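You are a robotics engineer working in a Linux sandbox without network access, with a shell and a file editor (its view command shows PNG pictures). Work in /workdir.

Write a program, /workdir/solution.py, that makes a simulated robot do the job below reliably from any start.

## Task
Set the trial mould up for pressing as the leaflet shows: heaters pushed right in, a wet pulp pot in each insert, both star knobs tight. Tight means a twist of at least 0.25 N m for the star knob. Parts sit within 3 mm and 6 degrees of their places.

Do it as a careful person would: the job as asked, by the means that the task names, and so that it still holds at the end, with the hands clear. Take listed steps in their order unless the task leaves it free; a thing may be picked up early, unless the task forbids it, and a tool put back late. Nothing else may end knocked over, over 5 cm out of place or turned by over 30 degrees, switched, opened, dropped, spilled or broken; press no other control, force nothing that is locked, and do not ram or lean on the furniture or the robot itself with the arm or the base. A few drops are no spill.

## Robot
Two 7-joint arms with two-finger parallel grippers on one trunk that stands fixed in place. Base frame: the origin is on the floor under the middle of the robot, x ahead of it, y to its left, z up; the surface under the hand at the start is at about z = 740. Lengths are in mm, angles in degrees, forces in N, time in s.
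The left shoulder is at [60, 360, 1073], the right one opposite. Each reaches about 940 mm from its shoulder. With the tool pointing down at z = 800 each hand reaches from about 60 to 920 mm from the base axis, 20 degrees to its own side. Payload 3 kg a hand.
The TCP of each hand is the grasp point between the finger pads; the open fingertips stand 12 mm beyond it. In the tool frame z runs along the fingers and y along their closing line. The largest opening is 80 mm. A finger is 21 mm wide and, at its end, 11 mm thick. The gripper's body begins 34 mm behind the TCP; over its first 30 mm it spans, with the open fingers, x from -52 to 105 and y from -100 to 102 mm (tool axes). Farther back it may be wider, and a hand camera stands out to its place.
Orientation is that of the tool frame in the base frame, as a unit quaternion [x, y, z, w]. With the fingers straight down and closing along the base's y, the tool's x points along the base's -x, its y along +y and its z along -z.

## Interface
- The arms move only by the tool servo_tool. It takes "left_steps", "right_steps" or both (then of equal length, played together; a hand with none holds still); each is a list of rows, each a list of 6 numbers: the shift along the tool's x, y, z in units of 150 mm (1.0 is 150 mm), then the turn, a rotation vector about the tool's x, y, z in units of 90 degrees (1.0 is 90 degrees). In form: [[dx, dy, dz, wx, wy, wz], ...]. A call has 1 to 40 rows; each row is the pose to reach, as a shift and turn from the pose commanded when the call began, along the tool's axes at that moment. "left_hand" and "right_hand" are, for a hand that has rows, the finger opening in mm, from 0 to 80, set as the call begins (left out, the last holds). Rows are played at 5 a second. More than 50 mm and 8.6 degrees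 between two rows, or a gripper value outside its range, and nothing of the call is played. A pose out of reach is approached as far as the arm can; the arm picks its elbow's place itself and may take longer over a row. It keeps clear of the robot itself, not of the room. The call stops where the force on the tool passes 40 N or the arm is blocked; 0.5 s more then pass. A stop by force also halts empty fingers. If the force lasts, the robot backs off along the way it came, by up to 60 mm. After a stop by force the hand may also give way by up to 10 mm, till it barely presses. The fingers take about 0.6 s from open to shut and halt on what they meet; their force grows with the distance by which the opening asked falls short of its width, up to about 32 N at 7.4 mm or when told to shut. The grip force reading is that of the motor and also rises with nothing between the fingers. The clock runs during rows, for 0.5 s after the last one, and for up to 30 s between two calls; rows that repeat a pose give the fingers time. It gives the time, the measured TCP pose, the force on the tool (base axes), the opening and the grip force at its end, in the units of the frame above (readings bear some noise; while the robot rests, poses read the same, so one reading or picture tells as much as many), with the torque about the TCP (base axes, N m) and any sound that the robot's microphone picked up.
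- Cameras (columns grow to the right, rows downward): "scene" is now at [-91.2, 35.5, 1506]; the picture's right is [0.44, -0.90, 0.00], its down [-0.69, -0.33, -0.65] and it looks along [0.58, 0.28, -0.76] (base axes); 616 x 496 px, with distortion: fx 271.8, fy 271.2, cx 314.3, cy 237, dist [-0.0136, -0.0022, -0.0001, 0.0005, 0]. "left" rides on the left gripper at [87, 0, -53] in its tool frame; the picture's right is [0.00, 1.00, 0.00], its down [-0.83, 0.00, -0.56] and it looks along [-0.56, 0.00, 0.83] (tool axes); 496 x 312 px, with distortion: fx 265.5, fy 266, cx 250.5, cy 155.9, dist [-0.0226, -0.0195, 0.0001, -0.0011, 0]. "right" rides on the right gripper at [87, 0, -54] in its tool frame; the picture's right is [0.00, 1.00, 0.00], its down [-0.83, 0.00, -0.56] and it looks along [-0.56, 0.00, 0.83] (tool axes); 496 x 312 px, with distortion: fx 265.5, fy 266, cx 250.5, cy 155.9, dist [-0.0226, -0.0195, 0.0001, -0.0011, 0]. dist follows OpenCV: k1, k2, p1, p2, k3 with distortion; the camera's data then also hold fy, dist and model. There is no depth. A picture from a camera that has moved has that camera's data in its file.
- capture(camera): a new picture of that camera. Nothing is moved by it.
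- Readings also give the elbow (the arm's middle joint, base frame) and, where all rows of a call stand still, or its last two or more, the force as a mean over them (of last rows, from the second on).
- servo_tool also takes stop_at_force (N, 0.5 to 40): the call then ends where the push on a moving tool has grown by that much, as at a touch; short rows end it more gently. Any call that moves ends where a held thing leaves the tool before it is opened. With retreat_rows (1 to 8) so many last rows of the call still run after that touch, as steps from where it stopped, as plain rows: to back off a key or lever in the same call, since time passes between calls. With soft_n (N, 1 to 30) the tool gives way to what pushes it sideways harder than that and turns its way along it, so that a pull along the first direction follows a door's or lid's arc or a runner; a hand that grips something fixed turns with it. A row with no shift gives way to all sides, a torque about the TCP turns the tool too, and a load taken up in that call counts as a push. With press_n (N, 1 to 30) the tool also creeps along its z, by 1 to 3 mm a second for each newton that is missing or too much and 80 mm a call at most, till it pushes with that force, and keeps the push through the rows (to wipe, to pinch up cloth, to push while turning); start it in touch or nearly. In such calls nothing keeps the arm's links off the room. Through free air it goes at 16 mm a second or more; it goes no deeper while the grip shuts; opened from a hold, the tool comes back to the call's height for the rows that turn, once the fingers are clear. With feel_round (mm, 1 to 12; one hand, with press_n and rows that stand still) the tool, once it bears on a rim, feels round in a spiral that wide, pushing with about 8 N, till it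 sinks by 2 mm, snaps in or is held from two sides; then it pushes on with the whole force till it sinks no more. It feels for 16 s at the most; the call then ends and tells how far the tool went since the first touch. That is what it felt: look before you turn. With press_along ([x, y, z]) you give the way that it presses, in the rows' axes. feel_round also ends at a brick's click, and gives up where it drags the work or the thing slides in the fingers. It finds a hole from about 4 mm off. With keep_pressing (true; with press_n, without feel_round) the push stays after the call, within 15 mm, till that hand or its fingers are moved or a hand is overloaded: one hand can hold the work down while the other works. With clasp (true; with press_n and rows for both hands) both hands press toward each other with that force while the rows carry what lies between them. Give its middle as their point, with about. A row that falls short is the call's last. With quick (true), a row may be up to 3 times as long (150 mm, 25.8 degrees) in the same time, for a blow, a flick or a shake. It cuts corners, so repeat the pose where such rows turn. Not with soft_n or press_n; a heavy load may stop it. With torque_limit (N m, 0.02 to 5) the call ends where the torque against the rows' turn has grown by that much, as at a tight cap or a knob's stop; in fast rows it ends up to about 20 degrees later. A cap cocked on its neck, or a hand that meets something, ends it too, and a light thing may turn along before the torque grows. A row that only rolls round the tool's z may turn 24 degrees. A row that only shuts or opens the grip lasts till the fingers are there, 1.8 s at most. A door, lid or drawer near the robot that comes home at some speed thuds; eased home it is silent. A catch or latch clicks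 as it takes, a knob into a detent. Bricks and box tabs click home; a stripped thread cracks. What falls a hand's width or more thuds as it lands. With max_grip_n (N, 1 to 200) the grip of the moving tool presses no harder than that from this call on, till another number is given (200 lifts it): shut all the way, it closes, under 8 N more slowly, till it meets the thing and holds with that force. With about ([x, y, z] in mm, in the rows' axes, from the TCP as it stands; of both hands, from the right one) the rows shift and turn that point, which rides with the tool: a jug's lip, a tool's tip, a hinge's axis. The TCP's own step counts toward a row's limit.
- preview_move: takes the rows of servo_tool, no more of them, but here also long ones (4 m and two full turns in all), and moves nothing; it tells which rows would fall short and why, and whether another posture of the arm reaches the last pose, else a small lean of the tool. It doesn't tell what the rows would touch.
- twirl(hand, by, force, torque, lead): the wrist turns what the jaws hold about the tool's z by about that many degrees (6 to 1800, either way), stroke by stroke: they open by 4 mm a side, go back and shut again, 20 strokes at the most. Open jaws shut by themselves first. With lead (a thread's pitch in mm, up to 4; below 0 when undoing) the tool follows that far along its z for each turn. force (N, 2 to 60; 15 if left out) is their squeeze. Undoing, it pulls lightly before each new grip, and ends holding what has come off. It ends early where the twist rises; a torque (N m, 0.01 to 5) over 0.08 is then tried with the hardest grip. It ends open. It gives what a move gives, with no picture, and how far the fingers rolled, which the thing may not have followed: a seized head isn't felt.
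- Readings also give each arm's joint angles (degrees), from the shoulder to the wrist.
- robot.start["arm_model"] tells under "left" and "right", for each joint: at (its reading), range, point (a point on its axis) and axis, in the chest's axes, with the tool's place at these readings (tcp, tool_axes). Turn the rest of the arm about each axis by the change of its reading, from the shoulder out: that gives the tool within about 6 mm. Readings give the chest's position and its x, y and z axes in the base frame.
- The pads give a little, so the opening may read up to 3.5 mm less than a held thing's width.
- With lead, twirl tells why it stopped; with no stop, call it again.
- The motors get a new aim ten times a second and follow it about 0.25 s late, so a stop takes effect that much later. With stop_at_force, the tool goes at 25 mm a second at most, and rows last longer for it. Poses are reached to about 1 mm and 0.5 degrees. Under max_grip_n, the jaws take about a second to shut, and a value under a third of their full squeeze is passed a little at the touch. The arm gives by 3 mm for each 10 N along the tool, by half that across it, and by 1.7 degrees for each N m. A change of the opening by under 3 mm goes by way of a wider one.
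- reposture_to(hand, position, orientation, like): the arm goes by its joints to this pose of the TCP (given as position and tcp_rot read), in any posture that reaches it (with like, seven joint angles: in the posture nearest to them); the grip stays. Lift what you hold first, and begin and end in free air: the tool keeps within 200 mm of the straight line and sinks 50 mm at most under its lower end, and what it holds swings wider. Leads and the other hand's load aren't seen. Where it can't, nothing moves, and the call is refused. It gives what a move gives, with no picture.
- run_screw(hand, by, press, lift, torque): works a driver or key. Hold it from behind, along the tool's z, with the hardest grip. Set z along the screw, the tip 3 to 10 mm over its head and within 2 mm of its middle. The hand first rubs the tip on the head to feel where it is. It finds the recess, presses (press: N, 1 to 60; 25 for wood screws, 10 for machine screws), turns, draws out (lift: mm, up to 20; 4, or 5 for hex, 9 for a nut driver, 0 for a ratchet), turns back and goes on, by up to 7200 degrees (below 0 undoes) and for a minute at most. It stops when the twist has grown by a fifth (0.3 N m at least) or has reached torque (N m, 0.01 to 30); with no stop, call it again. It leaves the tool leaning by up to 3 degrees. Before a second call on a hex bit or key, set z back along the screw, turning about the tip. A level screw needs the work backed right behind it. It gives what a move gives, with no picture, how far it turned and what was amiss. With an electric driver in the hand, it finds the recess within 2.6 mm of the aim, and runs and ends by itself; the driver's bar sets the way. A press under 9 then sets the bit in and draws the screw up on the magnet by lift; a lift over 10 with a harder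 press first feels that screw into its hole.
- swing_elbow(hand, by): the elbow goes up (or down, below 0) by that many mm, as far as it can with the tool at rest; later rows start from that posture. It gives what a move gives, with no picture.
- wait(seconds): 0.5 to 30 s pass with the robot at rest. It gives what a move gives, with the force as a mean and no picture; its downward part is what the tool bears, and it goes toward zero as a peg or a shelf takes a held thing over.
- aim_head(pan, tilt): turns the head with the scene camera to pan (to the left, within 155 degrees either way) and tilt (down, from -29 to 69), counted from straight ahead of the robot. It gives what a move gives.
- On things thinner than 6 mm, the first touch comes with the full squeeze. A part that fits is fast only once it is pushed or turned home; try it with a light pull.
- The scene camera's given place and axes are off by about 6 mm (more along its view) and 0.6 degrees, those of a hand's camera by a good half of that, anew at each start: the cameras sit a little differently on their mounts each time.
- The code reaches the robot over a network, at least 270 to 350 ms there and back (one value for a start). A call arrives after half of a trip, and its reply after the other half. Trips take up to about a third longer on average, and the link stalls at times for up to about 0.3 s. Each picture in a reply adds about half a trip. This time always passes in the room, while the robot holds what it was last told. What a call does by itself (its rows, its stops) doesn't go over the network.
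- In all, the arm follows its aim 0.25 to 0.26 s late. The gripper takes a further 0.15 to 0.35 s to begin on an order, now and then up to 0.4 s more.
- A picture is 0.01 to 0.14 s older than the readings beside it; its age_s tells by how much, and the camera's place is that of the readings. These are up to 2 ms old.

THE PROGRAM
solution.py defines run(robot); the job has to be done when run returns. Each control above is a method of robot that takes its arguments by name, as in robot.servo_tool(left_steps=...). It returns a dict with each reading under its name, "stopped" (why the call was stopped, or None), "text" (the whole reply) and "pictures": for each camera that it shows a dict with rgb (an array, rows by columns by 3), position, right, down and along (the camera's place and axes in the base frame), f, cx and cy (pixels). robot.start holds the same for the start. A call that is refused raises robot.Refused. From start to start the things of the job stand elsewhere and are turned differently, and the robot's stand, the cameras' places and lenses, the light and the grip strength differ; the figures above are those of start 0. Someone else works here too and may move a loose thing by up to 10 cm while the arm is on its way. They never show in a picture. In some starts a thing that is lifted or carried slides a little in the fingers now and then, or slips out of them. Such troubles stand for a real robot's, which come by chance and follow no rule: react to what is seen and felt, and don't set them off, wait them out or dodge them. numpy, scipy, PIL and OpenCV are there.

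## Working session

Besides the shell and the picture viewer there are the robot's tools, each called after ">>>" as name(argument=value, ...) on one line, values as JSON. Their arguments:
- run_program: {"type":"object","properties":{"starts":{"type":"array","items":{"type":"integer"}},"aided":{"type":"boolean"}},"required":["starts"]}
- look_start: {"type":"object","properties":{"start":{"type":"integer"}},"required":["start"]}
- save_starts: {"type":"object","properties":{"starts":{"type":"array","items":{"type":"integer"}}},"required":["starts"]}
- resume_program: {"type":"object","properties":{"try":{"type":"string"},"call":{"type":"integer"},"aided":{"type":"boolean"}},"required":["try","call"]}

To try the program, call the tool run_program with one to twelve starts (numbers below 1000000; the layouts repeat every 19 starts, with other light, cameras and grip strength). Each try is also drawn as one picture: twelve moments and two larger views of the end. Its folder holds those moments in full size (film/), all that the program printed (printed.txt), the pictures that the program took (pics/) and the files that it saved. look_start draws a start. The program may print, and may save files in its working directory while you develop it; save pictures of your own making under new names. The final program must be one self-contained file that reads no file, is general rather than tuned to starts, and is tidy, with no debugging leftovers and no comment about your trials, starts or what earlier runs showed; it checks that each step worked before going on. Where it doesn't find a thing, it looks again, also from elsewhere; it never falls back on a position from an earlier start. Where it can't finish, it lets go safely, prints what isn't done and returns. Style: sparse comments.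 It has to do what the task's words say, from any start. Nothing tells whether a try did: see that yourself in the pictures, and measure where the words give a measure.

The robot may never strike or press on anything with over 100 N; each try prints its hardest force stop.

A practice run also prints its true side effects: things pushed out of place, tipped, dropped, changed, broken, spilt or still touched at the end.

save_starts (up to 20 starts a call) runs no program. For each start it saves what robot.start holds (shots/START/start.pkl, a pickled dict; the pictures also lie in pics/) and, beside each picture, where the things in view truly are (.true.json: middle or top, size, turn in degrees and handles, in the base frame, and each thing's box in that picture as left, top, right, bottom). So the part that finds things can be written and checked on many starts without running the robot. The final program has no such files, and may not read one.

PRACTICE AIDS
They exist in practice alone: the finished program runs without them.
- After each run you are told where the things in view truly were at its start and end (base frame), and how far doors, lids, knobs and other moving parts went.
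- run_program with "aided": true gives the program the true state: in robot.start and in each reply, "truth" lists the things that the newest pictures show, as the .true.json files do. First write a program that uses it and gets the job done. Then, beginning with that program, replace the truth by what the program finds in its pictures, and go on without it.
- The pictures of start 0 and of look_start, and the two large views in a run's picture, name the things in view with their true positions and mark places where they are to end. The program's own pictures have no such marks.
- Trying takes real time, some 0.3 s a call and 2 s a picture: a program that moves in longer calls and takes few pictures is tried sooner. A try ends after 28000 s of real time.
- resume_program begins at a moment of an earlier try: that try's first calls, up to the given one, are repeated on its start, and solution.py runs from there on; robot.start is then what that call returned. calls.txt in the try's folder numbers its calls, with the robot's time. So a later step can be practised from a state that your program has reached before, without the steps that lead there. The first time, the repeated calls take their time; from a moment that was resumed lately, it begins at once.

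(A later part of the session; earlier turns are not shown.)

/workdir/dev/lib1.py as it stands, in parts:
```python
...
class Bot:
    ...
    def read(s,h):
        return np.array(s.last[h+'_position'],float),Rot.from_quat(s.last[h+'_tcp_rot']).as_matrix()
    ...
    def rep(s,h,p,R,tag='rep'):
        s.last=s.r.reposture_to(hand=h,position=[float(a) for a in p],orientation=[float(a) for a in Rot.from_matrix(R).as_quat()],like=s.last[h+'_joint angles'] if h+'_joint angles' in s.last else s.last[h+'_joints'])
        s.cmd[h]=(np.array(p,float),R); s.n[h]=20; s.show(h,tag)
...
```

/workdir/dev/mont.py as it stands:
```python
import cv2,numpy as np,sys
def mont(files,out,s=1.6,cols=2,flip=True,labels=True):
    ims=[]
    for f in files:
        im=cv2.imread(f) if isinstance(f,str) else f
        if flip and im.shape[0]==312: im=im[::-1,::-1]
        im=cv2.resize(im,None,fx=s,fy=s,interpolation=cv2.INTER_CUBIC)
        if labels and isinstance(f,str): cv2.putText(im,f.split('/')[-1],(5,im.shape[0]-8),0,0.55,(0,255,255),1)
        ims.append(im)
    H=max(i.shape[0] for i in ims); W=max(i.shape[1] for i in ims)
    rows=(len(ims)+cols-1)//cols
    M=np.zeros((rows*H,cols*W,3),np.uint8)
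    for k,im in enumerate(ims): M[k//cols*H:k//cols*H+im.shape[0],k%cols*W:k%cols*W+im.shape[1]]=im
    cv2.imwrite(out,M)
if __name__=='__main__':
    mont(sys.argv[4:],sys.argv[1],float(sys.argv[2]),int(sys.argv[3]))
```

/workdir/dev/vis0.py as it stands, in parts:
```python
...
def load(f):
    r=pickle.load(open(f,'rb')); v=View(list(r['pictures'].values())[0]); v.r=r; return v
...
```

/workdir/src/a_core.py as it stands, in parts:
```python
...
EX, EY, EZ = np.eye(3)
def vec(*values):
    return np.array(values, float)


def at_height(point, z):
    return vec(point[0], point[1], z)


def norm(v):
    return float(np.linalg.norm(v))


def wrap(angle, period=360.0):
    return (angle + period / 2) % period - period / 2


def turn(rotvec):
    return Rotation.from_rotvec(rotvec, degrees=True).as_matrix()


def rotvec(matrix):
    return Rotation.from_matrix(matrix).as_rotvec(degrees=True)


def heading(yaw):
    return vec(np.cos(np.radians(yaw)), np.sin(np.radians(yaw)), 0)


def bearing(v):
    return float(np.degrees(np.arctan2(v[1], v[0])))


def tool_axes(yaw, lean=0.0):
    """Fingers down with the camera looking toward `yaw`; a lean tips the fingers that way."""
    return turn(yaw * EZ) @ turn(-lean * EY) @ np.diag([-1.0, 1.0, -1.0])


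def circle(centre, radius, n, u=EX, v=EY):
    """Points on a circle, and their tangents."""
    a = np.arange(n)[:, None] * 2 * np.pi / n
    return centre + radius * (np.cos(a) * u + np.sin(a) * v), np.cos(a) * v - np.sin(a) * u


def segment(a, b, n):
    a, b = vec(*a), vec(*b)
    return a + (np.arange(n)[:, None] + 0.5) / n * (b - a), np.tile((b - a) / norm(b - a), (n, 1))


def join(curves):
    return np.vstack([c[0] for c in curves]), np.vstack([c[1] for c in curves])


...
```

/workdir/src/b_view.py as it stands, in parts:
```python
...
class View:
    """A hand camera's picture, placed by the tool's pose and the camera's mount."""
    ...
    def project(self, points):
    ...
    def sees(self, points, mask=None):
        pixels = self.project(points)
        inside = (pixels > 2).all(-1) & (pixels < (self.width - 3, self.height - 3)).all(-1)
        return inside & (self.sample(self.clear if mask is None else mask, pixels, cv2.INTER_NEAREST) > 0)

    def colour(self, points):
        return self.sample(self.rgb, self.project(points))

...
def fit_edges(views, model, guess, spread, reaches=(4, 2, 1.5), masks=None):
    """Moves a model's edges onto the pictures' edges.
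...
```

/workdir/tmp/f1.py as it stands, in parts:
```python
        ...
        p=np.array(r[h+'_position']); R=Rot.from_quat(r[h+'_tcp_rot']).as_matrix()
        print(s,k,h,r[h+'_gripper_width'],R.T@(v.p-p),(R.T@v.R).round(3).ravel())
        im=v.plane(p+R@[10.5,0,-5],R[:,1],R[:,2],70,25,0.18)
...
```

```bash
cd /workdir; cat > tmp/f3.py <<'E'
import pickle,sys,glob,os
exec(open('src/a_core.py').read()+open('src/b_view.py').read())
np.set_printoptions(precision=2,suppress=True,linewidth=200)
Rn=np.c_[[0,1,0],[-.8263,0,-.5633],[-.5633,0,.8263]]
for run in ('014_start27','015_start27','016_start27','004_start8'):
  for f in sorted(glob.glob(f'runs/{run}/*.pkl'),key=os.path.getmtime):
    r=pickle.load(open(f,'rb')); h=list(r['pictures'])[0]
    if h=='scene' or 'cmd' not in r: continue
    if not any(k in f for k in('above','done','plate','knob0','knob2','004')): continue
    pic=r['pictures'][h]; pc,Rc=r['cmd'][h]; rd=r['readings']; p=vec(*rd[h+'_position']); R=Rotation.from_quat(rd[h+'_tcp_rot']).as_matrix()
    C=np.c_[pic['right'],pic['down'],pic['along']]; Rp=C@Rn.T
    print(f[5:].ljust(32),h[0],'pic-cmd',Rp.T@(vec(*pic['position'])-pc)-[86.6,0,-53.5],rotvec(Rc.T@Rp),'  read-cmd',Rc.T@(p-pc),rotvec(Rc.T@R), [k for k in r if k not in('pictures','truth','readings','cmd')] if 'plate2' in f else '')
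E
python3 tmp/f3.py | head -50
```

```text
014_start27/pot_above0.pkl       l pic-cmd [ 3.23  1.39 -0.18] [-0.05  0.17 -0.15]   read-cmd [ 2.88 -0.1   0.77] [-0.08 -0.08  0.  ] 
014_start27/pot_done0.pkl        l pic-cmd [ 2.09  3.71 -0.39] [-0.07  0.16 -0.09]   read-cmd [1.15 0.1  0.45] [-0.08 -0.08  0.  ] 
014_start27/pot_above1.pkl       l pic-cmd [ 1.49  2.96 -3.07] [-0.3  -0.21 -0.22]   read-cmd [ 0.8   0.93 -1.07] [-0.41 -0.24 -0.16] 
014_start27/pot_done1.pkl        l pic-cmd [0.26 1.92 0.85] [-0.13 -0.11 -0.15]   read-cmd [-0.64  1.18  2.72] [-0.16 -0.16 -0.32] 
015_start27/pot_above0.pkl       l pic-cmd [-1.14  0.29 -2.59] [ 0.1  -0.03  0.12]   read-cmd [-1.82 -1.53 -1.25] [0.   0.   0.16] 
015_start27/pot_done0.pkl        l pic-cmd [ 1.23  2.49 -0.96] [0.04 0.13 0.14]   read-cmd [ 0.9   0.75 -0.05] [-0.08 -0.08  0.16] 
015_start27/pot_above1.pkl       l pic-cmd [ 2.11  0.96 -0.3 ] [-0.16  0.04  0.08]   read-cmd [ 0.67 -0.86  1.34] [-0.16 -0.    0.16] 
015_start27/pot_done1.pkl        l pic-cmd [ 1.52  1.87 -2.21] [-0.15  0.12  0.08]   read-cmd [-0.1  -0.65 -0.3 ] [-0.16 -0.16  0.16] 
015_start27/pot_above2.pkl       l pic-cmd [ 2.49  1.6  -0.97] [-0.1  -0.06 -0.02]   read-cmd [ 1.34  0.29 -0.38] [0. 0. 0.] 
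015_start27/pot_done2.pkl        l pic-cmd [-0.07  2.76 -0.58] [-0.09 -0.08 -0.08]   read-cmd [-0.5  -0.65 -0.15] [ 0.   -0.16  0.  ] 
015_start27/sl_above0.pkl        l pic-cmd [ 0.25  1.21 -0.5 ] [-0.   -0.15  0.01]   read-cmd [ 0.29 -0.19 -0.48] [ 0.16 -0.16  0.  ] 
015_start27/sl_done0.pkl         l pic-cmd [0.69 0.76 0.15] [-0.02 -0.07  0.03]   read-cmd [ 0.75  0.   -0.05] [ 0.   -0.16  0.  ] 
015_start27/sl_above1.pkl        l pic-cmd [ 0.21  1.79 -0.34] [-0.06 -0.08 -0.  ]   read-cmd [-1.73 -0.67  0.19] [ 0.   -0.16  0.  ] 
015_start27/sl_done1.pkl         l pic-cmd [ 0.43  2.75 -0.39] [-0.05 -0.28 -0.17]   read-cmd [-0.1  -0.45  0.75] [ 0.   -0.32  0.  ] 
015_start27/plate2.pkl           l pic-cmd [-2.06  1.54 -2.74] [ 0.01  0.19 -0.  ]   read-cmd [-2.03 -0.84 -1.82] [-0.03  0.16  0.05] ['stopped', 'text', 'taken']
015_start27/plate3.pkl           l pic-cmd [-0.58  3.16 -1.68] [ 0.17 -0.18 -0.04]   read-cmd [0.19 0.58 0.19] [ 0.16 -0.16  0.  ] 
015_start27/plate4.pkl           l pic-cmd [ 1.78  1.91 -0.44] [-0.06 -0.35 -0.03]   read-cmd [0. 0. 0.] [ 0.   -0.32  0.  ] 
015_start27/plate5.pkl           l pic-cmd [ 2.57  1.83 -1.34] [-0.11 -0.35  0.05]   read-cmd [0. 0. 0.] [ 0.   -0.32  0.  ] 
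015_start27/plate6.pkl           l pic-cmd [1.21 1.07 0.09] [ 0.09  0.29 -0.  ]   read-cmd [ 0.65 -0.35 -0.75] [-0.08  0.24 -0.16] 
015_start27/plate7.pkl           l pic-cmd [-2.09  0.92  0.96] [-0.12 -0.06  0.13]   read-cmd [0.56 1.   2.15] [-0.23 -0.11  0.11] 
016_start27/knob00.pkl           r pic-cmd [-0.5   0.92  0.19] [-0.11  0.06  0.24]   read-cmd [-0.18 -0.55 -0.8 ] [-0.11 -0.01  0.26] 
016_start27/knob20.pkl           r pic-cmd [-1.18  1.08  0.11] [ 0.03  0.31 -0.02]   read-cmd [-0.57  0.48  1.15] [ 0.    0.16 -0.08] 
016_start27/knob01.pkl           r pic-cmd [-0.97  0.59  2.01] [-0.07  0.34 -0.21]   read-cmd [-0.68  0.66 -1.3 ] [-0.12  0.19 -0.17] 
016_start27/knob21.pkl           r pic-cmd [-0.71 -0.44  2.27] [ 0.13 -0.13  0.03]   read-cmd [-0.1  -2.49  0.86] [ 0.08 -0.08 -0.  ] 
```

```bash
cd /workdir; cat > tmp/f4.py <<'E'
import pickle,sys
exec(open('src/a_core.py').read()+open('src/b_view.py').read())
np.set_printoptions(precision=2,suppress=True,linewidth=200)
NOM=(vec(86.6,0,-53.5),turn(-34.3*EY)@np.c_[EY,-EX,EZ])
def mount(p): return NOM[0]+p[:3], turn(p[3:6])@NOM[1]
def coarse(views):
    Y,Z=np.meshgrid(np.arange(-75,75.1,.5),np.arange(-20,32.1,.5)); best=None
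    maps=[]
    for v in views:
        P=v.tcp+np.stack([np.full_like(Y,10.5),Y,Z],-1)@v.tool.T
        maps.append(cv2.integral(np.log(v.colour(P).mean(-1)+10)))
    dy,dz=np.meshgrid(np.arange(-10,10.1,.5),np.arange(-11,11.1,.5))
    def box(I,y0,y1,z0,z1):
        a,b=[np.clip(np.round((y+dy+75)*2).astype(int),0,301) for y in sorted((y0,y1))]; c,d=[np.round((z+dz+20)*2).astype(int) for z in(z0,z1)]
        return (I[d,b]-I[d,a]-I[c,b]+I[c,a])/np.maximum((b-a)*(d-c),1)
    for sc in np.arange(.9,1.101,.01):
        s=0
        for v,I in zip(views,maps):
            for side in(-1,1):
                y=lambda o: side*(v.opening/2+o)*sc
                pad=box(I,y(6),y(9.5),-2,11)
                s=s+2*(box(I,y(10),y(14),-2,11)-pad)+box(I,y(7),y(9.5),-6,-3.5)-box(I,y(7),y(9.5),-2.5,0)+np.maximum(box(I,y(2),y(9),12.5,15)-box(I,y(2),y(9),9,11.5),0)
        k=np.unravel_index(s.argmax(),s.shape)
        if best is None or s[k]>best[0]: best=(s[k],dy[k],dz[k],sc)
    _,y,z,sc=best
    # true point q is seen at apparent a: eye' = q-(a-eye)/sc
    q=vec(10.5,0,5); a=vec(10.5,y,5*sc+z)
    return q-(a-NOM[0])/sc-NOM[0]
def fingers(w,g):
    a,b,zt,zb=g; C=[]
    for s in(-1,1):
        y=lambda o:s*(w/2+o)
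        C+=[segment((10.5,y(a),0),(10.5,y(a),10),8),segment((10.5,y(b),0),(10.5,y(b),10),5),segment((10.5,y(2.5),12),(10.5,y(a-1),12),7),segment((10.5,y(6.5),zb),(10.5,y(a-1),zb),3)]
    return join(C)
res={}; ims=[]
for s in (19,20,21,22,23,24,25,26,28,29):
    S=pickle.load(open(f'runs/019_start{s}/survey.pkl','rb')); 
    for h in('left','right'):
        V=[View(d['pic'],np.zeros(3),np.eye(3),w,NOM) for d,w in zip([d for d in S if d['hand']==h],(80,10,10,40))]
        c=coarse(V)
        def model(v,p):
            P,T=fingers(v.opening,p[6:]); e,R=mount(p); M=NOM[1]@R.T
            return NOM[0]+(P-e)@M.T,T@M.T
        full=[np.ones_like(v.clear) for v in V]
        p,sh,n=fit_edges(V,model,np.r_[c,0,0,0,9.7,15,12,-3],np.r_[3,3,3,[.3]*3,[1]*4],masks=full,reaches=(3,2,1.5))
        print(s,h[0],c,p,round(sh,2),n); res[s,h]=p
        v=V[2]; im=cv2.resize(v.rgb.astype(np.uint8),None,fx=3,fy=3,interpolation=cv2.INTER_CUBIC)
        for u in v.project(model(v,p)[0]): cv2.circle(im,tuple(np.round(((u+.5)*3-.5)*16).astype(int).tolist()),16,(255,0,0),-1,cv2.LINE_AA,4)
        ims.append(im[600:,550:950])
A=np.array(list(res.values())); print(A.mean(0),A.std(0))
pickle.dump(res,open('tmp/mounts.pkl','wb'))
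cv2.imwrite('tmp/m.png',np.vstack([np.hstack(ims[i:i+4]) for i in range(0,12,4)])[:,:,::-1])
E
python3 tmp/f4.py
```

```text
19 l [ 0. -1.  8.] [-0.52 -0.96  8.03  0.02  0.01 -0.17  9.55 14.47 12.   -3.27] 0.96 177
19 r [ 6.62 -2.72 -5.2 ] [ 5.92 -2.48 -5.18 -0.07  0.   -0.03  9.61 14.58 12.   -3.12] 0.97 179
20 l [-2.22  1.46  3.01] [-2.89  1.18  3.48  0.03  0.01 -0.26  9.28 14.23 12.   -3.23] 0.93 172
20 r [1.55 1.53 4.52] [ 1.18  1.81  4.39  0.13  0.01 -0.05  9.53 14.5  12.   -3.32] 0.95 174
21 l [ 4.86  0.   -4.48] [ 3.62  0.71 -3.73  0.11  0.    0.06  9.24 14.18 12.   -3.15] 0.95 175
21 r [4.86 2.13 4.03] [ 4.98  2.81  3.5  -0.08 -0.01  0.15  9.46 14.48 12.   -3.13] 0.96 176
22 l [1.55 3.57 1.97] [ 0.66  3.66  2.33 -0.1   0.   -0.11  9.31 14.26 12.   -3.15] 0.98 180
22 r [2.35 0.   0.92] [ 1.63  0.13  1.43  0.12  0.   -0.16  9.15 14.18 12.   -3.12] 0.97 178
23 l [2.35 0.52 2.98] [ 2.1   0.67  3.12  0.12  0.01 -0.01  9.39 14.41 12.   -3.35] 0.93 171
23 r [4.86 0.53 3.5 ] [ 4.68  1.11  3.34 -0.01  0.    0.16  9.8  14.83 12.   -3.34] 0.9 165
24 l [ 4.01 -0.53  4.03] [ 2.72 -0.57  4.34 -0.1   0.   -0.08  9.3  14.19 12.   -3.19] 0.96 177
24 r [-0.75 -2.97  1.02] [-1.9  -2.9   1.99 -0.27  0.02  0.08  9.47 14.47 12.   -3.11] 0.95 175
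25 l [ 1.55  0.   -0.07] [ 0.86  0.44  0.51  0.03  0.    0.15  9.65 14.7  12.   -3.27] 0.88 162
25 r [ 7.53 -0.55 -3.64] [ 5.12 -0.64 -2.59 -0.04  0.   -0.14  9.26 14.34 12.   -3.13] 0.95 174
26 l [ 3.17 -2.08  2.98] [ 2.36 -1.91  3.17 -0.09  0.01  0.13  9.56 14.45 12.   -3.29] 0.93 171
26 r [ 0.  4. -2.] [-0.79  4.21 -1.56 -0.14  0.01  0.08  9.42 14.56 12.   -3.15] 0.92 169
28 l [4.86 1.06 0.31] [ 3.89  1.08  0.46  0.09  0.   -0.21  9.58 14.66 12.   -3.2 ] 0.92 169
28 r [2.35 4.12 6.59] [ 1.25  3.86  7.17  0.15 -0.   -0.33  9.19 14.23 12.   -3.3 ] 0.94 173
29 l [ 1.55 -1.02  0.95] [ 0.91 -0.22  1.48  0.16  0.01  0.15  9.53 14.68 12.   -3.15] 0.93 171
29 r [ 4.86  1.6  -2.88] [ 2.08  1.54 -0.93 -0.15  0.   -0.15  8.71 13.75 12.   -2.88] 0.97 178
[ 1.89  0.68  1.74 -0.    0.01 -0.04  9.4  14.41 12.   -3.19] [2.31 1.94 3.27 0.12 0.01 0.15 0.23 0.24 0.   0.11]
```

View /workdir/tmp/m.png

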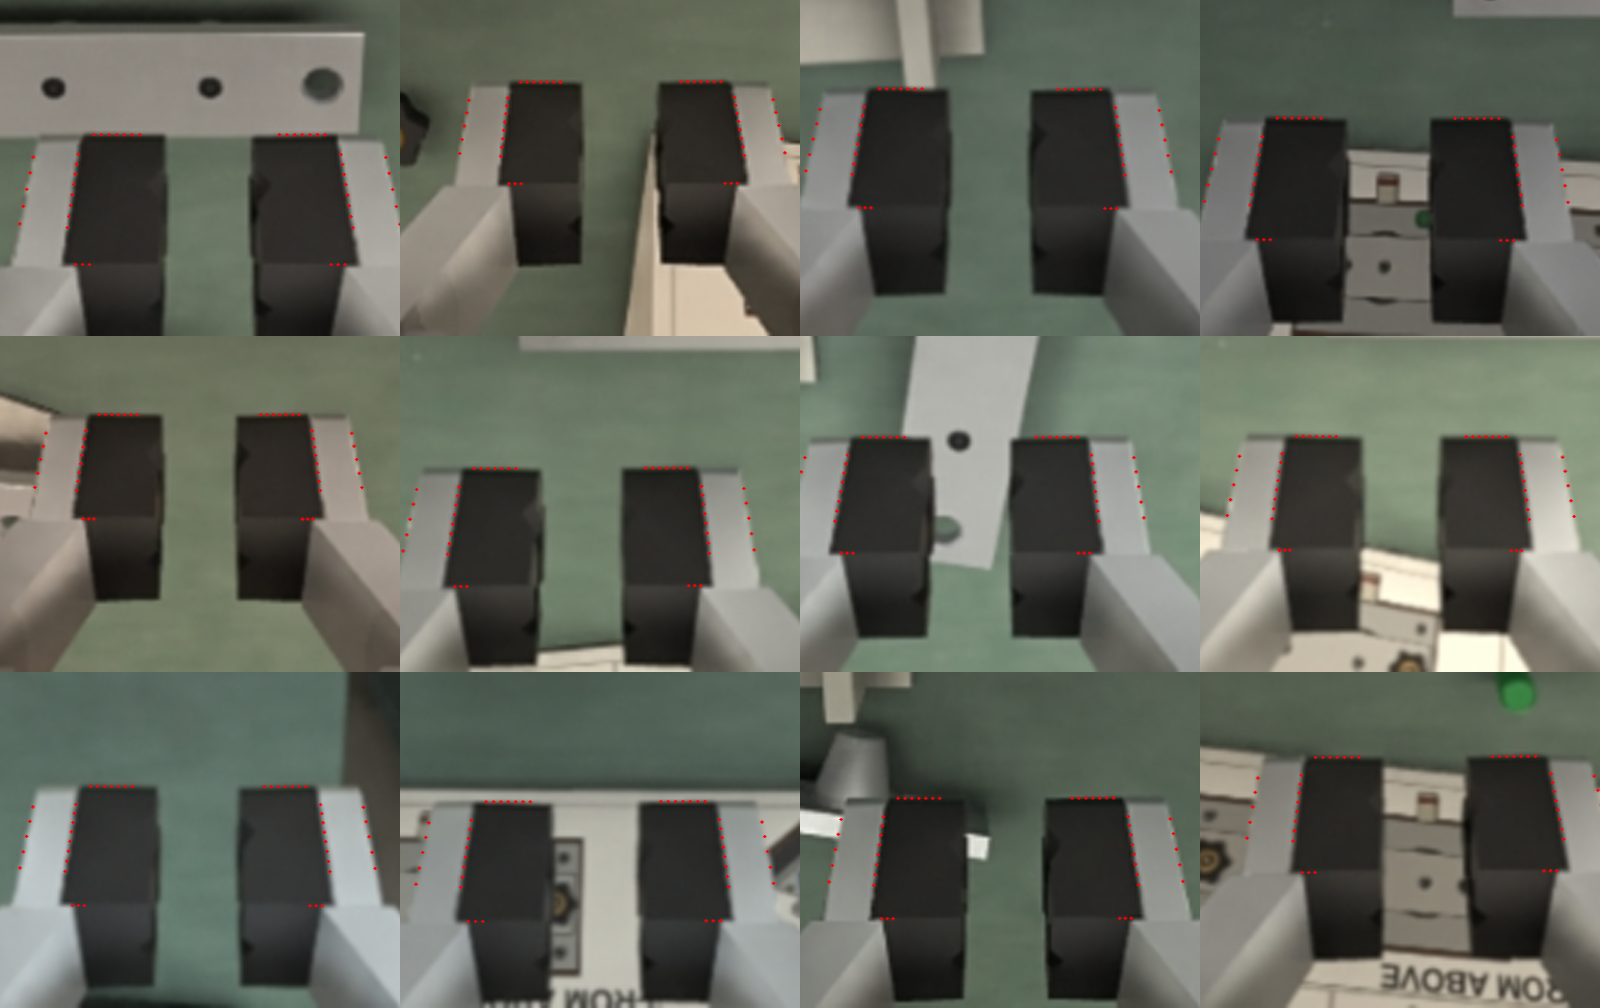

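```bash
cd /workdir; cat > dev/ld.py <<'E'
import pickle,sys,glob,time
def src(*n): return ''.join(open(f).read() for f in sorted(glob.glob('/workdir/src/*.py')) if not n or f.split('/')[-1][0] in n)
E
cat > tmp/f5.py <<'E'
exec(open('dev/ld.py').read()); exec(src('a','b'))
np.set_printoptions(precision=2,suppress=True,linewidth=200)
NOM=(vec(86.6,0,-53.5),turn(-34.3*EY)@np.c_[EY,-EX,EZ])
def mount(p): return NOM[0]+p[:3]-[1.5,0,1.5], turn(p[3:6])@NOM[1]
M=pickle.load(open('tmp/mounts.pkl','rb'))
from collections import defaultdict
D=defaultdict(list)
K={'cavity insert':(780,23.5),'wet pulp pot':(772,21.5),'stop sleeve':(776,10.5),'heat sensor':(778,4),'star knob':(757,12.5),'brass':(757,6.5),'white sensor block':(758,12)}
for s in (19,20,21,22,23,24,25,26,28,29):
    S=pickle.load(open(f'runs/019_start{s}/survey.pkl','rb')); 
    for h in('left','right'):
        V=[]
        for d,w in zip([d for d in S if d['hand']==h],(80,10,10,40)):
            r=d['read']; v=View(d['pic'],vec(*r[h+'_position']),Rotation.from_quat(r[h+'_tcp_rot']).as_matrix(),w,mount(M[s,h])); v.truth=d['truth']; V.append(v)
        X,Y=np.meshgrid(np.arange(400,760,8.),np.arange(-150,650,8.)); P=np.stack([X,Y,0*X+740],-1)
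        cols=[v.colour(P)[v.sees(P)] for v in V]
        lc=[np.log(c+6) for c in cols]; a=np.vstack(lc); ch=np.median(a-a[:,1:2],0); 
        per=[np.median(c,0) for c in cols]
        print(s,h[0],np.exp(ch),[int(p[1]) for p in per],[np.round(np.median(c-c[:,1:2],0)-ch,2)[[0,2]].tolist() for c in lc])
        L=np.median(a[:,1])
        for v in V:
            for t in v.truth:
                for k in K:
                    if k==t['name'] or (k=='brass' and t['name']=='star knob'):
                        Q=circle(at_height(t['centre'],K[k][0]),K[k][1],12)[0]
                        if v.sees(Q).all():
                            c=np.log(v.colour(Q)+6)-ch; c=np.median(c,0); D[k].append([c[1]-L,c[0]-c[1],c[2]-c[1]])
                if t['name']=='cartridge heater':
                    for k,o,z in(('red',-40.5,773),('head',-30,773),('shaft',10,770)):
                        Q=at_height(t['centre'],z)+heading(t['yaw']+90)*o
                        if v.sees(Q[None]).all(): c=np.log(v.colour(Q[None])[0]+6)-ch; D[k].append([c[1]-L,c[0]-c[1],c[2]-c[1]])
                if t['name']=='punch plate' and t['tilt']<3:
                    Q=at_height(t['centre'],t['foot_top_z'][1])+heading(t['yaw'])*32
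                    if v.sees(Q[None]).all(): c=np.log(v.colour(Q[None])[0]+6)-ch; D['plate'].append([c[1]-L,c[0]-c[1],c[2]-c[1]])
for k,a in D.items():
    a=np.array(a); print(k.ljust(20),len(a),*[np.percentile(a[:,i],[0,5,50,95,100]) for i in range(3)])
E
python3 tmp/f5.py
```

```text
19 l [0.93 1.   0.86] [104, 99, 117, 98] [[-0.0, -0.0], [0.0, 0.0], [0.0, 0.0], [-0.009999999776482582, -0.009999999776482582]]
19 r [0.95 1.   0.83] [106, 105, 109, 100] [[0.019999999552965164, 0.009999999776482582], [-0.009999999776482582, -0.0], [0.0, 0.0], [0.0, 0.0]]
20 l [0.9  1.   0.89] [92, 108, 104, 92] [[-0.009999999776482582, -0.009999999776482582], [0.009999999776482582, 0.009999999776482582], [0.0, 0.0], [-0.009999999776482582, -0.009999999776482582]]
20 r [0.9  1.   0.89] [98, 96, 94, 105] [[-0.009999999776482582, -0.0], [-0.0, -0.0], [0.009999999776482582, 0.009999999776482582], [-0.009999999776482582, -0.0]]
21 l [0.97 1.   0.83] [120, 135, 122, 117] [[-0.009999999776482582, -0.0], [0.009999999776482582, 0.009999999776482582], [-0.0, -0.0], [-0.009999999776482582, -0.009999999776482582]]
21 r [0.91 1.   0.85] [130, 125, 126, 126] [[-0.009999999776482582, -0.0], [-0.009999999776482582, -0.0], [0.009999999776482582, 0.0], [-0.0, -0.0]]
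22 l [0.89 1.   0.88] [138, 139, 145, 135] [[-0.009999999776482582, -0.0], [0.009999999776482582, 0.009999999776482582], [0.0, 0.0], [-0.009999999776482582, -0.009999999776482582]]
22 r [0.92 1.   0.85] [159, 152, 152, 135] [[-0.009999999776482582, -0.0], [-0.009999999776482582, -0.0], [0.009999999776482582, 0.009999999776482582], [-0.009999999776482582, -0.009999999776482582]]
23 l [0.85 1.   0.92] [108, 126, 137, 123] [[0.0, -0.0], [0.009999999776482582, 0.009999999776482582], [-0.0, 0.0], [-0.009999999776482582, -0.009999999776482582]]
23 r [0.86 1.   0.91] [114, 104, 108, 108] [[0.0, -0.0], [-0.009999999776482582, -0.0], [0.0, 0.0], [0.009999999776482582, -0.0]]
24 l [0.9  1.   0.87] [86, 125, 106, 88] [[-0.009999999776482582, -0.0], [0.009999999776482582, 0.009999999776482582], [0.0, 0.0], [-0.009999999776482582, -0.009999999776482582]]
24 r [0.92 1.   0.86] [115, 101, 111, 98] [[0.10999999940395355, 0.019999999552965164], [-0.0, -0.0], [0.0, 0.0], [-0.0, -0.0]]
25 l [0.87 1.   0.88] [85, 94, 91, 78] [[0.0, -0.0], [0.0, 0.0], [-0.0, 0.0], [-0.009999999776482582, -0.009999999776482582]]
25 r [0.86 1.   0.88] [101, 91, 94, 103] [[0.009999999776482582, 0.009999999776482582], [-0.0, -0.0], [0.0, 0.0], [-0.0, -0.0]]
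26 l [0.88 1.   0.88] [102, 128, 130, 112] [[-0.0, -0.0], [0.009999999776482582, 0.009999999776482582], [0.0, 0.0], [-0.009999999776482582, -0.009999999776482582]]
26 r [0.92 1.   0.87] [104, 96, 107, 101] [[0.03999999910593033, 0.0], [-0.009999999776482582, -0.0], [-0.0, 0.0], [0.07999999821186066, 0.009999999776482582]]
28 l [0.89 1.   0.9 ] [85, 103, 101, 84] [[-0.009999999776482582, -0.009999999776482582], [0.009999999776482582, 0.0], [-0.0, 0.0], [-0.009999999776482582, -0.009999999776482582]]
28 r [0.88 1.   0.9 ] [100, 99, 110, 93] [[-0.009999999776482582, -0.009999999776482582], [-0.0, -0.0], [0.009999999776482582, 0.009999999776482582], [-0.009999999776482582, -0.009999999776482582]]
29 l [0.87 1.   0.9 ] [115, 131, 128, 117] [[-0.009999999776482582, -0.009999999776482582], [0.009999999776482582, 0.009999999776482582], [0.0, 0.0], [-0.009999999776482582, -0.009999999776482582]]
29 r [0.87 1.   0.92] [115, 117, 123, 117] [[-0.009999999776482582, -0.009999999776482582], [-0.0, -0.0], [0.009999999776482582, 0.009999999776482582], [-0.009999999776482582, -0.009999999776482582]]
red                  64 [-0.68 -0.36 -0.04  0.52  0.66] [0.2  0.25 0.58 0.8  0.94] [-0.06 -0.01  0.04  0.06  0.1 ]
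head                 66 [0.35 0.42 0.64 0.79 0.83] [0.08 0.08 0.14 0.15 0.16] [0.03 0.03 0.05 0.15 0.16]
shaft                70 [-0.29 -0.04  0.41  0.81  0.84] [0.05 0.08 0.13 0.15 0.15] [0.02 0.03 0.08 0.15 0.16]
cavity insert        42 [-0.1  -0.04  0.43  0.75  0.85] [0.05 0.08 0.3  0.34 0.35] [-0.64 -0.6  -0.5  -0.17 -0.08]
stop sleeve          38 [-0.62 -0.54 -0.12  0.31  0.4 ] [-0.48 -0.47 -0.38 -0.3  -0.26] [0.4  0.44 0.53 0.59 0.61]
wet pulp pot         59 [0.07 0.24 0.42 0.55 0.61] [0.13 0.15 0.16 0.18 0.18] [-0.02 -0.02 -0.    0.    0.01]
heat sensor          16 [0.03 0.09 0.19 0.38 0.39] [-0.71 -0.7  -0.54 -0.35 -0.35] [-0.49 -0.48 -0.38 -0.27 -0.26]
plate                15 [0.2  0.2  0.31 0.36 0.41] [0.11 0.11 0.12 0.13 0.13] [0.08 0.08 0.09 0.1  0.11]
star knob            31 [-0.86 -0.82 -0.65 -0.36 -0.33] [0.11 0.12 0.14 0.16 0.2 ] [-0.07  0.01  0.06  0.09  0.09]
brass                32 [-0.44 -0.36 -0.17  0.42  0.5 ] [0.24 0.26 0.31 0.35 0.37] [-0.52 -0.5  -0.43 -0.32 -0.29]
white sensor block   11 [0.45 0.45 0.51 0.6  0.6 ] [0.08 0.1  0.14 0.15 0.15] [0.03 0.04 0.04 0.06 0.07]
```

```bash
cd /workdir; ls runs/004_start8/*.png runs/007_start8/*.png runs/008_start8/*.png runs/009_start8/*.png runs/010_start8/*.png runs/011_start27/*.png runs/012_start27/*.png 2>/dev/null| xargs -n1 basename | tr '\n' ' '
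```

```text
base_front.png base_front2.png base_top.png base_top2.png film.png heat_f.png heat_side.png heat_top.png ins_side.png ins_top.png knob.png knob2.png plate_side.png plate_top.png pot_side.png pot_top.png sensor.png sleeve.png film.png heater_front0.png heater_front1.png heater_front2.png heater_held0.png heater_held1.png heater_held2.png heater_in0.png heater_in1.png heater_in2.png heater_push0.png heater_push1.png heater_push2.png heater_push20.png heater_push21.png heater_push22.png heater_rel0.png heater_rel1.png heater_rel2.png sensor_above.png sensor_done.png sensor_held.png sensor_in.png sensor_push.png sleeve_held.png film.png ins_above0.png ins_above1.png ins_above2.png ins_done0.png ins_done1.png ins_grip0.png ins_grip1.png ins_grip2.png ins_in0.png ins_in1.png film.png ins768.png ins772.png ins775.png ins778.png insb768.png insb772.png insb775.png insb778.png pot_a0.png pot_a1.png pot_a2.png pot_a3.png pot_a4.png pot_b0.png pot_b1.png pot_b2.png pot_b3.png pot_b4.png pot_c0.png pot_c1.png pot_c2.png pot_c3.png pot_c4.png side0.png side1.png x.png film.png ins_above0.png ins_above1.png ins_above2.png ins_done0.png ins_done1.png ins_done2.png ins_in0.png ins_in1.png ins_in2.png plate0.png plate1.png plate2.png plate3.png plate4.png plate5.png plate6.png pot_above0.png pot_above1.png pot_above2.png pot_done0.png pot_done1.png pot_done2.png pot_grip0.png pot_grip1.png pot_grip2.png pot_in0.png pot_in1.png pot_in2.png sl_above0.png sl_above1.png sl_feel0.png sl_feel1.png sl_in0.png sl_in1.png a0.png a1.png a2.png b.png c.png film.png p0.png p1.png p2.png plate1.png film.png p00.png p01.png p02.png p03.png p04.png p10.png p11.png p12.png p13.png p14.png p20.png p21.png p22.png p23.png p24.png p30.png p31.png p32.png p33.png p34.png p40.png p41.png p42.png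 p43.png p44.png 
```

```bash
cd /workdir; python3 dev/mont.py tmp/m.png 1.25 3 runs/004_start8/{heat_top,heat_side,plate_top}.png runs/007_start8/{heater_held0,heater_push21,sensor_done}.png runs/015_start27/{pot_done2,sl_done1,plate7}.png runs/015_start27/{plate3,plate6}.png runs/016_start27/knob51.png
```

```text
(no output)
```

View /workdir/tmp/m.png

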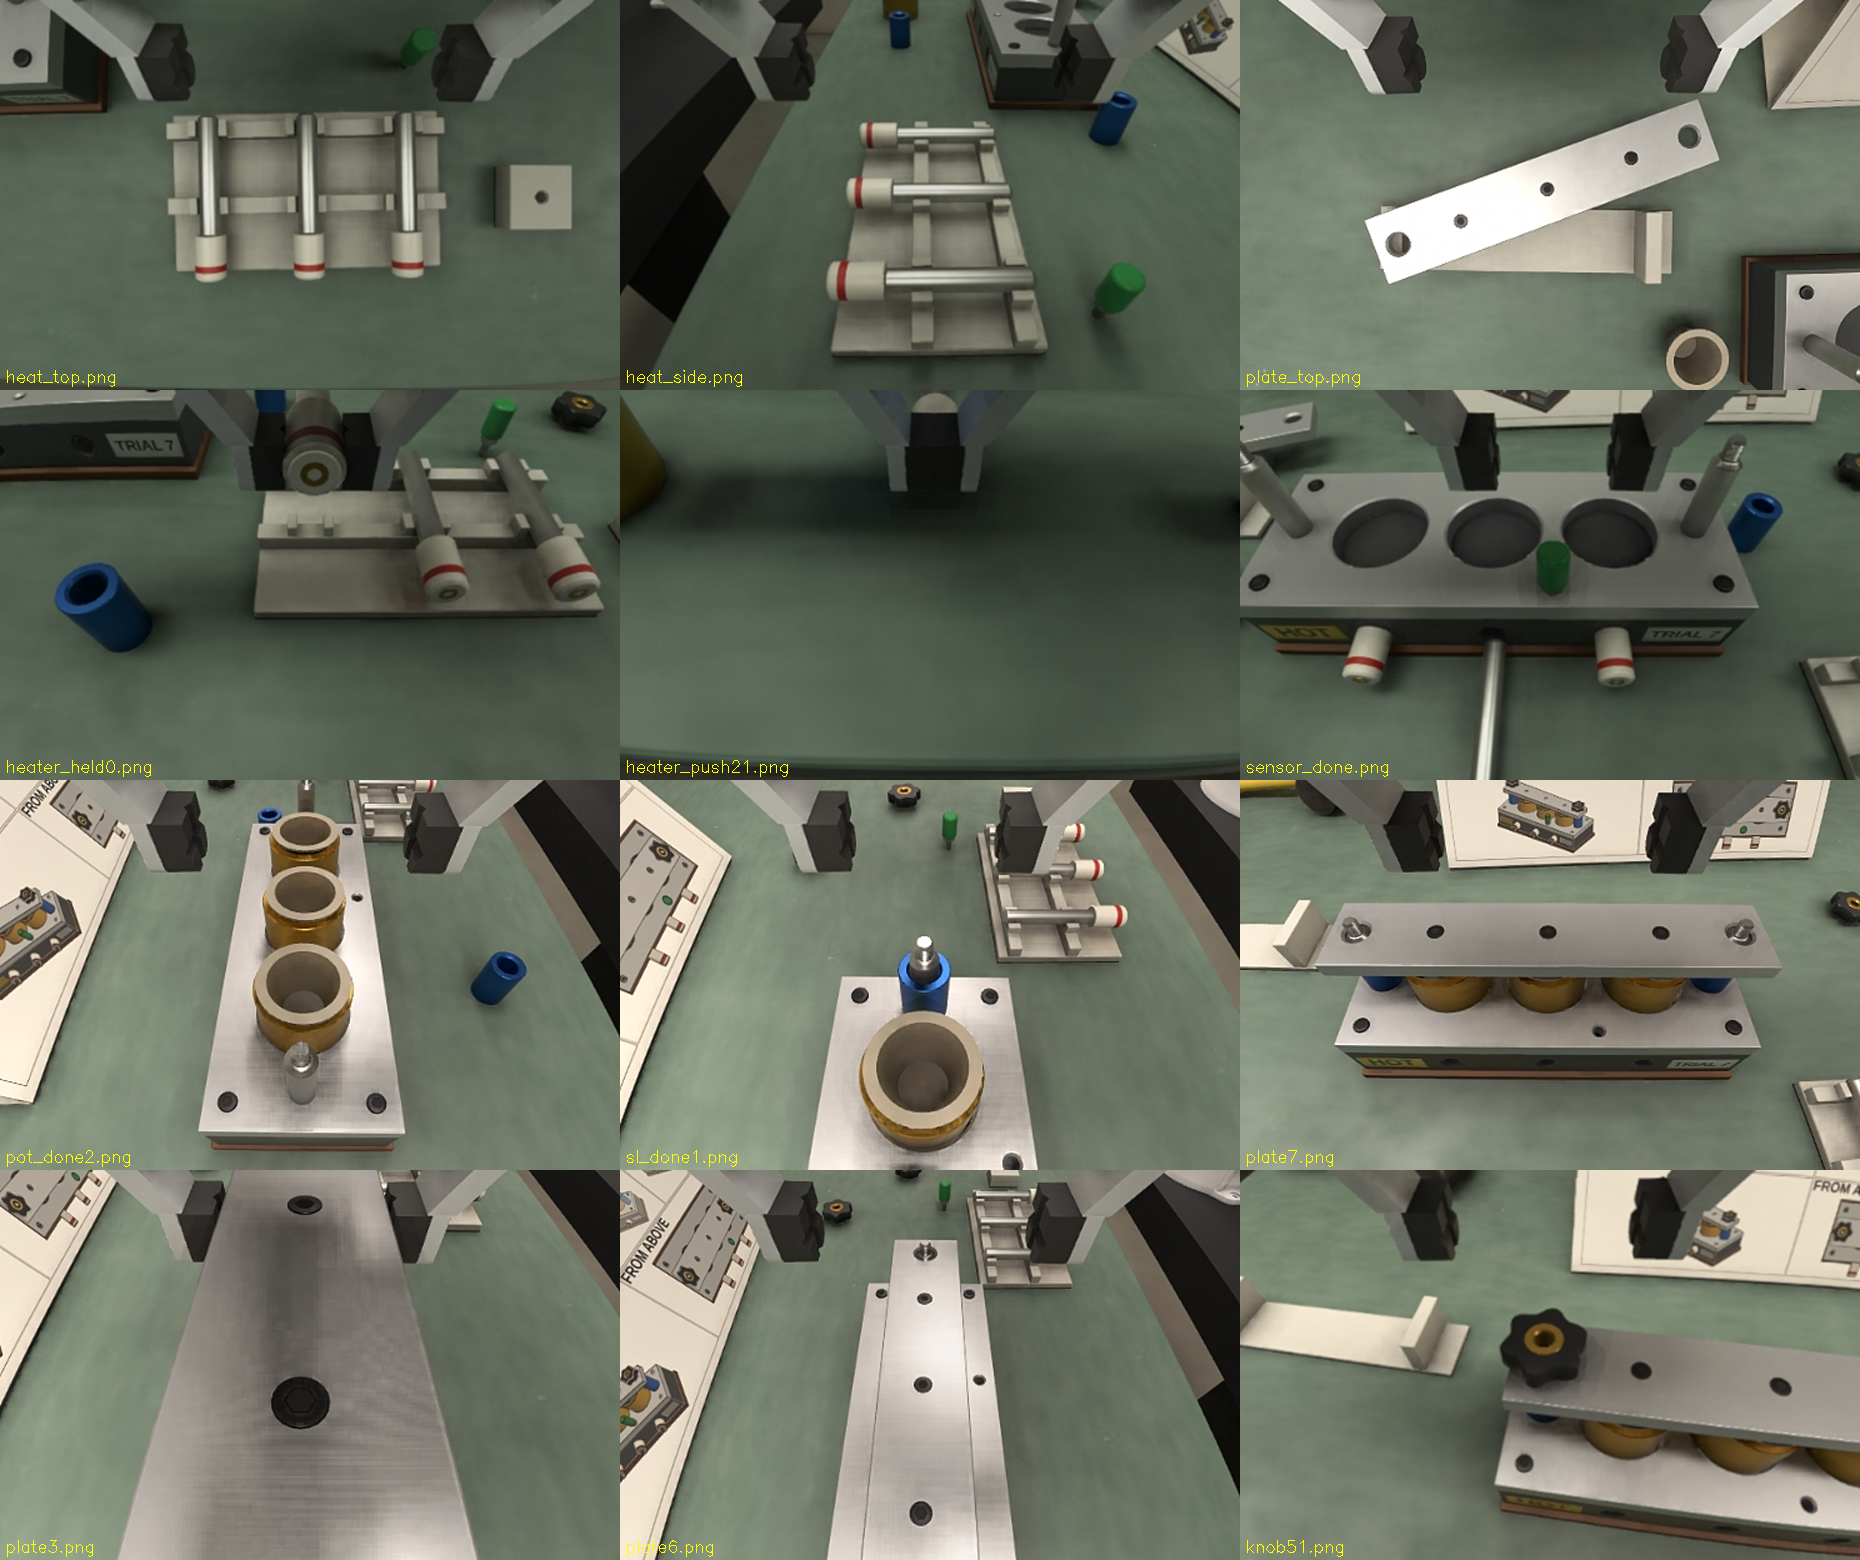

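```bash
cd /workdir; cat > src/c_calib.py <<'E'
NOMINAL_MOUNT = (vec(86.6, 0, -53.5), turn(-34.3 * EY) @ np.c_[EY, -EX, EZ])
PAD_FACE, PAD_TIP, PAD_BACK, PAD_OUTER, FINGER_OUTER = 9.0, 10.5, -4.7, 9.4, 14.4


def finger_edges(opening, extra):
    edges = []
    for side in (-1, 1):
        def point(out, z):
            return PAD_FACE, side * (opening / 2 + extra + out), z
        edges += [segment(point(PAD_OUTER, PAD_BACK + 3), point(PAD_OUTER, PAD_TIP - 2), 8),
                  segment(point(FINGER_OUTER, PAD_BACK + 3), point(FINGER_OUTER, PAD_TIP - 2), 5),
                  segment(point(2.5, PAD_TIP), point(PAD_OUTER - 1, PAD_TIP), 7),
                  segment(point(6.5, PAD_BACK), point(PAD_OUTER - 1, PAD_BACK), 3)]
    return join(edges)


def rough_camera_shift(views):
    """Slides a pattern of dark pads and light fingers over the pictures."""
    y, z = np.meshgrid(np.arange(-80, 80.1, 0.5), np.arange(-22, 32.1, 0.5))
    plane = np.stack([np.full_like(y, PAD_FACE), y, z], -1)
    sums = [cv2.integral(np.log(view.colour(view.tcp + plane @ view.tool.T).mean(-1) + 10)) for view in views]
    dy, dz = np.meshgrid(np.arange(-11, 11.1, 0.5), np.arange(-13, 13.1, 0.5))

    def contrast(table, opening, stretch):
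        def mean(y0, y1, z0, z1):
            a, b = (np.rint((v + dy + 80) * 2).astype(int) for v in np.sort((opening / 2 + vec(y0, y1)) * stretch))
            c, d = (np.rint((v + dz + 22) * 2).astype(int) for v in (z0, z1))
            return (table[d, b] - table[d, a] - table[c, b] + table[c, a]) / ((b - a) * (d - c))
        low, high = PAD_BACK, PAD_TIP
        return (2 * (mean(10, 14, low + 1, high - 1) - mean(6, 9.5, low + 1, high - 1))
                + mean(7, 9.5, low - 3, low - 0.5) - mean(7, 9.5, low + 0.5, low + 3)
                + np.maximum(mean(2, 9, high + 0.5, high + 3) - mean(2, 9, high - 3, high - 0.5), 0))

    scales = np.arange(0.88, 1.121, 0.01)
    scores = np.array([sum(contrast(table, view.opening, side * scale) for view, table in zip(views, sums)
                           for side in (-1, 1)) for scale in scales])
    k, row, column = np.unravel_index(scores.argmax(), scores.shape)
    pad = vec(PAD_FACE, 0, (PAD_TIP + PAD_BACK) / 2)
    return (pad - NOMINAL_MOUNT[0]) - (pad + vec(0, dy[row, column], dz[row, column]) - NOMINAL_MOUNT[0]) / scales[k]


def calibrate(views):
    """The camera's true mount, from the fingers in pictures placed with the nominal one."""
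    place, axes = NOMINAL_MOUNT

    def model(view, p):
        points, tangents = finger_edges(view.opening, p[6])
        back = turn(p[3:6])
        return view.tcp + (place + (points - place - p[:3]) @ back) @ view.tool.T, tangents @ back @ view.tool.T

    p, share, _ = fit_edges(views, model, np.r_[rough_camera_shift(views), 0, 0, 0, 0],
                            vec(3, 3, 3, 0.3, 0.3, 0.3, 0.1), (3, 2, 1.5), [np.ones_like(v.clear) for v in views])
    print("calib", p, share)  #DBG
    return (place + p[:3], turn(p[3:6]) @ axes) if share > 0.6 else None


E
cat > src/f_arm.py <<'E'
# ---------------------------------------------------------------- arms

class Setback(Exception):
    """A step went wrong in a way that a fresh look and another try may mend."""


class Arm:
    """One arm, with the pose last commanded: position, yaw (not wrapped) and lean."""

    def __init__(self, robot, name):
        self.robot, self.name = robot, name
        self.side = 1 if name == "left" else -1
        self.shoulder = vec(60, 360 * self.side, 1073)
        self.reply = robot.start
        self.mount, self.tint = NOMINAL_MOUNT, np.zeros(3)
        self.yaw, self.opening, self.load = 0.0, self.width, None
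        self.adopt_reading()

    def reading(self, key):
        return self.reply[f"{self.name}_{key}"]

    @property
    def measured(self):
        return vec(*self.reading("position")), Rotation.from_quat(self.reading("tcp_rot")).as_matrix()

    @property
    def width(self):
        return self.reading("gripper_width")

    def adopt_reading(self):
        self.position, self.axes = self.measured
        self.yaw += wrap(bearing(self.axes[:, 1]) - 90 - self.yaw)
        self.lean = float(np.degrees(np.arcsin(self.axes[:, 2] @ heading(self.yaw))))
        self.anchored = False

    def distance(self, point):
        return norm((point - self.shoulder)[:2])

    def wrist_room(self, point, yaw):
        """Degrees left before the wrist's roll ends."""
        return 164 - abs(yaw - bearing(point - self.shoulder) + 45 * self.side)

    def rows(self, poses):
        return [[*(self.axes.T @ (position - self.position) / 150), *(rotvec(self.axes.T @ tool_axes(yaw, lean)) / 90)]
                for position, yaw, lean in poses]

    def took(self, reply, pose):
        self.reply = reply
        self.position, self.yaw, self.lean = pose
        self.axes = tool_axes(self.yaw, self.lean)
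        DBG.move(self)  #DBG

    def play(self, poses, opening=None, **options):
        """Plays poses as rows and returns why they were stopped, or None."""
        if opening is not None:
            options[f"{self.name}_hand"] = self.opening = float(opening)
        while poses:
            # A row's turn counts from the call's first pose, so a call stays under half a turn.
            count = next((i for i, pose in enumerate(poses) if i == 40 or abs(pose[1] - self.yaw) > 170), len(poses))
            batch, poses = poses[:count], poses[count:]
            reply = self.robot.servo_tool(**{f"{self.name}_steps": self.rows(batch)}, **options)
            self.took(reply, batch[-1])
            if reply["stopped"] or "press_n" in options or norm(self.measured[0] - self.position) > 8:
                self.adopt_reading()
                return reply["stopped"] or (None if "press_n" in options else "fell short")
        return None

    def line(self, position=None, yaw=None, lean=None, step=45.0, swing=8.0, eased=True):
        """Poses along a straight line from the present one."""
        start = np.r_[self.position, self.yaw, self.lean]
        end = np.r_[self.position if position is None else position,
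                    self.yaw if yaw is None else yaw, self.lean if lean is None else lean]
        span = max(norm((end - start)[:3]) / step, norm((end - start)[3:]) / swing)
        count = max(1, int(np.ceil(span * (1.5 if eased else 1))))
        share = np.arange(1, count + 1) / count
        if eased:
            share = share * share * (3 - 2 * share)
        return [(pose[:3], pose[3], pose[4]) for pose in start + share[:, None] * (end - start)]

    def anchor(self):
        """In free air: makes the commanded pose exactly known again."""
        if self.anchored:
            return
        pose = self.position, self.yaw, self.lean
        try:
            reply = self.robot.reposture_to(
                hand=self.name, position=self.position.tolist(), like=list(self.reading("joint angles")),
                orientation=Rotation.from_matrix(tool_axes(self.yaw, self.lean)).as_quat().tolist())
        except self.robot.Refused:
            return
        self.took(reply, pose)
        self.anchored = True
        if reply["stopped"]:
            self.adopt_reading()

    def look(self):
        picture = self.robot.capture(camera=self.name)
        DBG.picture(self, picture)  #DBG
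        position, axes = self.measured
        # Both the reading and the aim tell where the tool is.
        trust = 0.7 if self.anchored and norm(position - self.position) < 4 else 1.0
        position = self.position + trust * (position - self.position)
        axes = turn(trust * rotvec(axes @ self.axes.T)) @ self.axes
        return View(picture["pictures"][self.name], position, axes, self.width, self.mount)


def camera_pose(eye, yaw, lean):
    return eye - tool_axes(yaw, lean) @ NOMINAL_MOUNT[0], yaw, lean


E
cat > dev/dbg.py <<'E'
import pickle, time
class _Dbg:
    def __init__(s): s.n=0; s.truth=None; s.quiet=False
    def move(s,a):
        r=a.reply; p,R=a.measured; s.clock=r['clock']
        extra=[l[:110] for l in r['text'].split('\n') if l and not l.startswith(('left_','right_','chest','head','clock','left joints','right joints','stops so far'))]
        import sys
        f=sys._getframe(2); names=[]
        while f and len(names)<4 and f.f_code.co_name!='run': names.append(f.f_code.co_name); f=f.f_back
        print(f"  M {r['clock']:.1f} {a.name[0]} {'<'.join(names)} aim",np.round(a.position,1),f"{a.yaw:.0f} {a.lean:.0f} d",np.round(p-a.position,1),'r',np.round(rotvec(R@a.axes.T),1),'F',a.reading('contact_force'),'T',a.reading('wrist_torque'),'w',a.width,a.reading('gripper_force'),extra or '')
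    def picture(s,a,r):
        s.n+=1; s.truth=r.get('truth')
        pic=dict(r['pictures'][a.name]); pic['rgb']=cv2.imencode('.png',pic['rgb'][:,:,::-1])[1].tobytes()
        pickle.dump(dict(pic=pic,truth=s.truth,hand=a.name,aim=(a.position,a.axes,a.yaw,a.lean),anchored=a.anchored,measured=a.measured,width=a.width,mount=a.mount,tint=a.tint,load=getattr(a.load,'name',None),clock=a.reply['clock']),open(f'v{s.n:03d}.pkl','wb'))
        print(f"  P v{s.n:03d}")
DBG=_Dbg()
np.set_printoptions(precision=2,suppress=True,linewidth=200)
E
cat > dev/build.py <<'E'
import glob,sys,re
final='final' in sys.argv
text=''.join(open(f).read() for f in sorted(glob.glob('/workdir/src/*.py')))
extra=[a for a in sys.argv[1:] if a.endswith('.py')]
if final:
    text=''.join(l for l in text.splitlines(True) if '#DBG' not in l)
else:
    text+='\n'+open('/workdir/dev/dbg.py').read()+''.join(open(e).read() for e in extra)
open('/workdir/solution.py','w').write(text.rstrip()+'\n')
compile(text,'solution.py','exec')
E
cat > dev/ex17.py <<'E'
def run(robot):
    arms=[Arm(robot,'left'),Arm(robot,'right')]
    for a in arms: a.anchor()
    V={a:[] for a in arms}
    for x,y,z,lean,opening in ((350,-250,1070,-34,80),(470,-250,1070,-24,20),(580,-250,1100,-14,80),(580,50,1100,-14,20),(470,50,1070,-24,80),(350,50,1070,-34,20)):
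        goals=[camera_pose(vec(x,y+300*(a.side+1),z),0.0,lean) for a in arms]
        paths=[a.line(*g) for a,g in zip(arms,goals)]
        n=max(map(len,paths))+2; n=max(n,6); paths=[p+p[-1:]*(n-len(p)) for p in paths]
        r=robot.servo_tool(**{a.name+'_steps':a.rows(p) for a,p in zip(arms,paths)},left_hand=opening,right_hand=opening)
        for a,g in zip(arms,goals): a.took(r,g); V[a].append(a.look())
    for a in arms: calibrate(V[a])
    a=arms[0]
    print(robot.preview_move(left_steps=a.rows([(vec(900,300,800),0,0),(vec(950,100,800),0,0),(vec(500,300,800),150,0)])))
E
python3 dev/build.py dev/ex17.py
```

```text
(no output)
```

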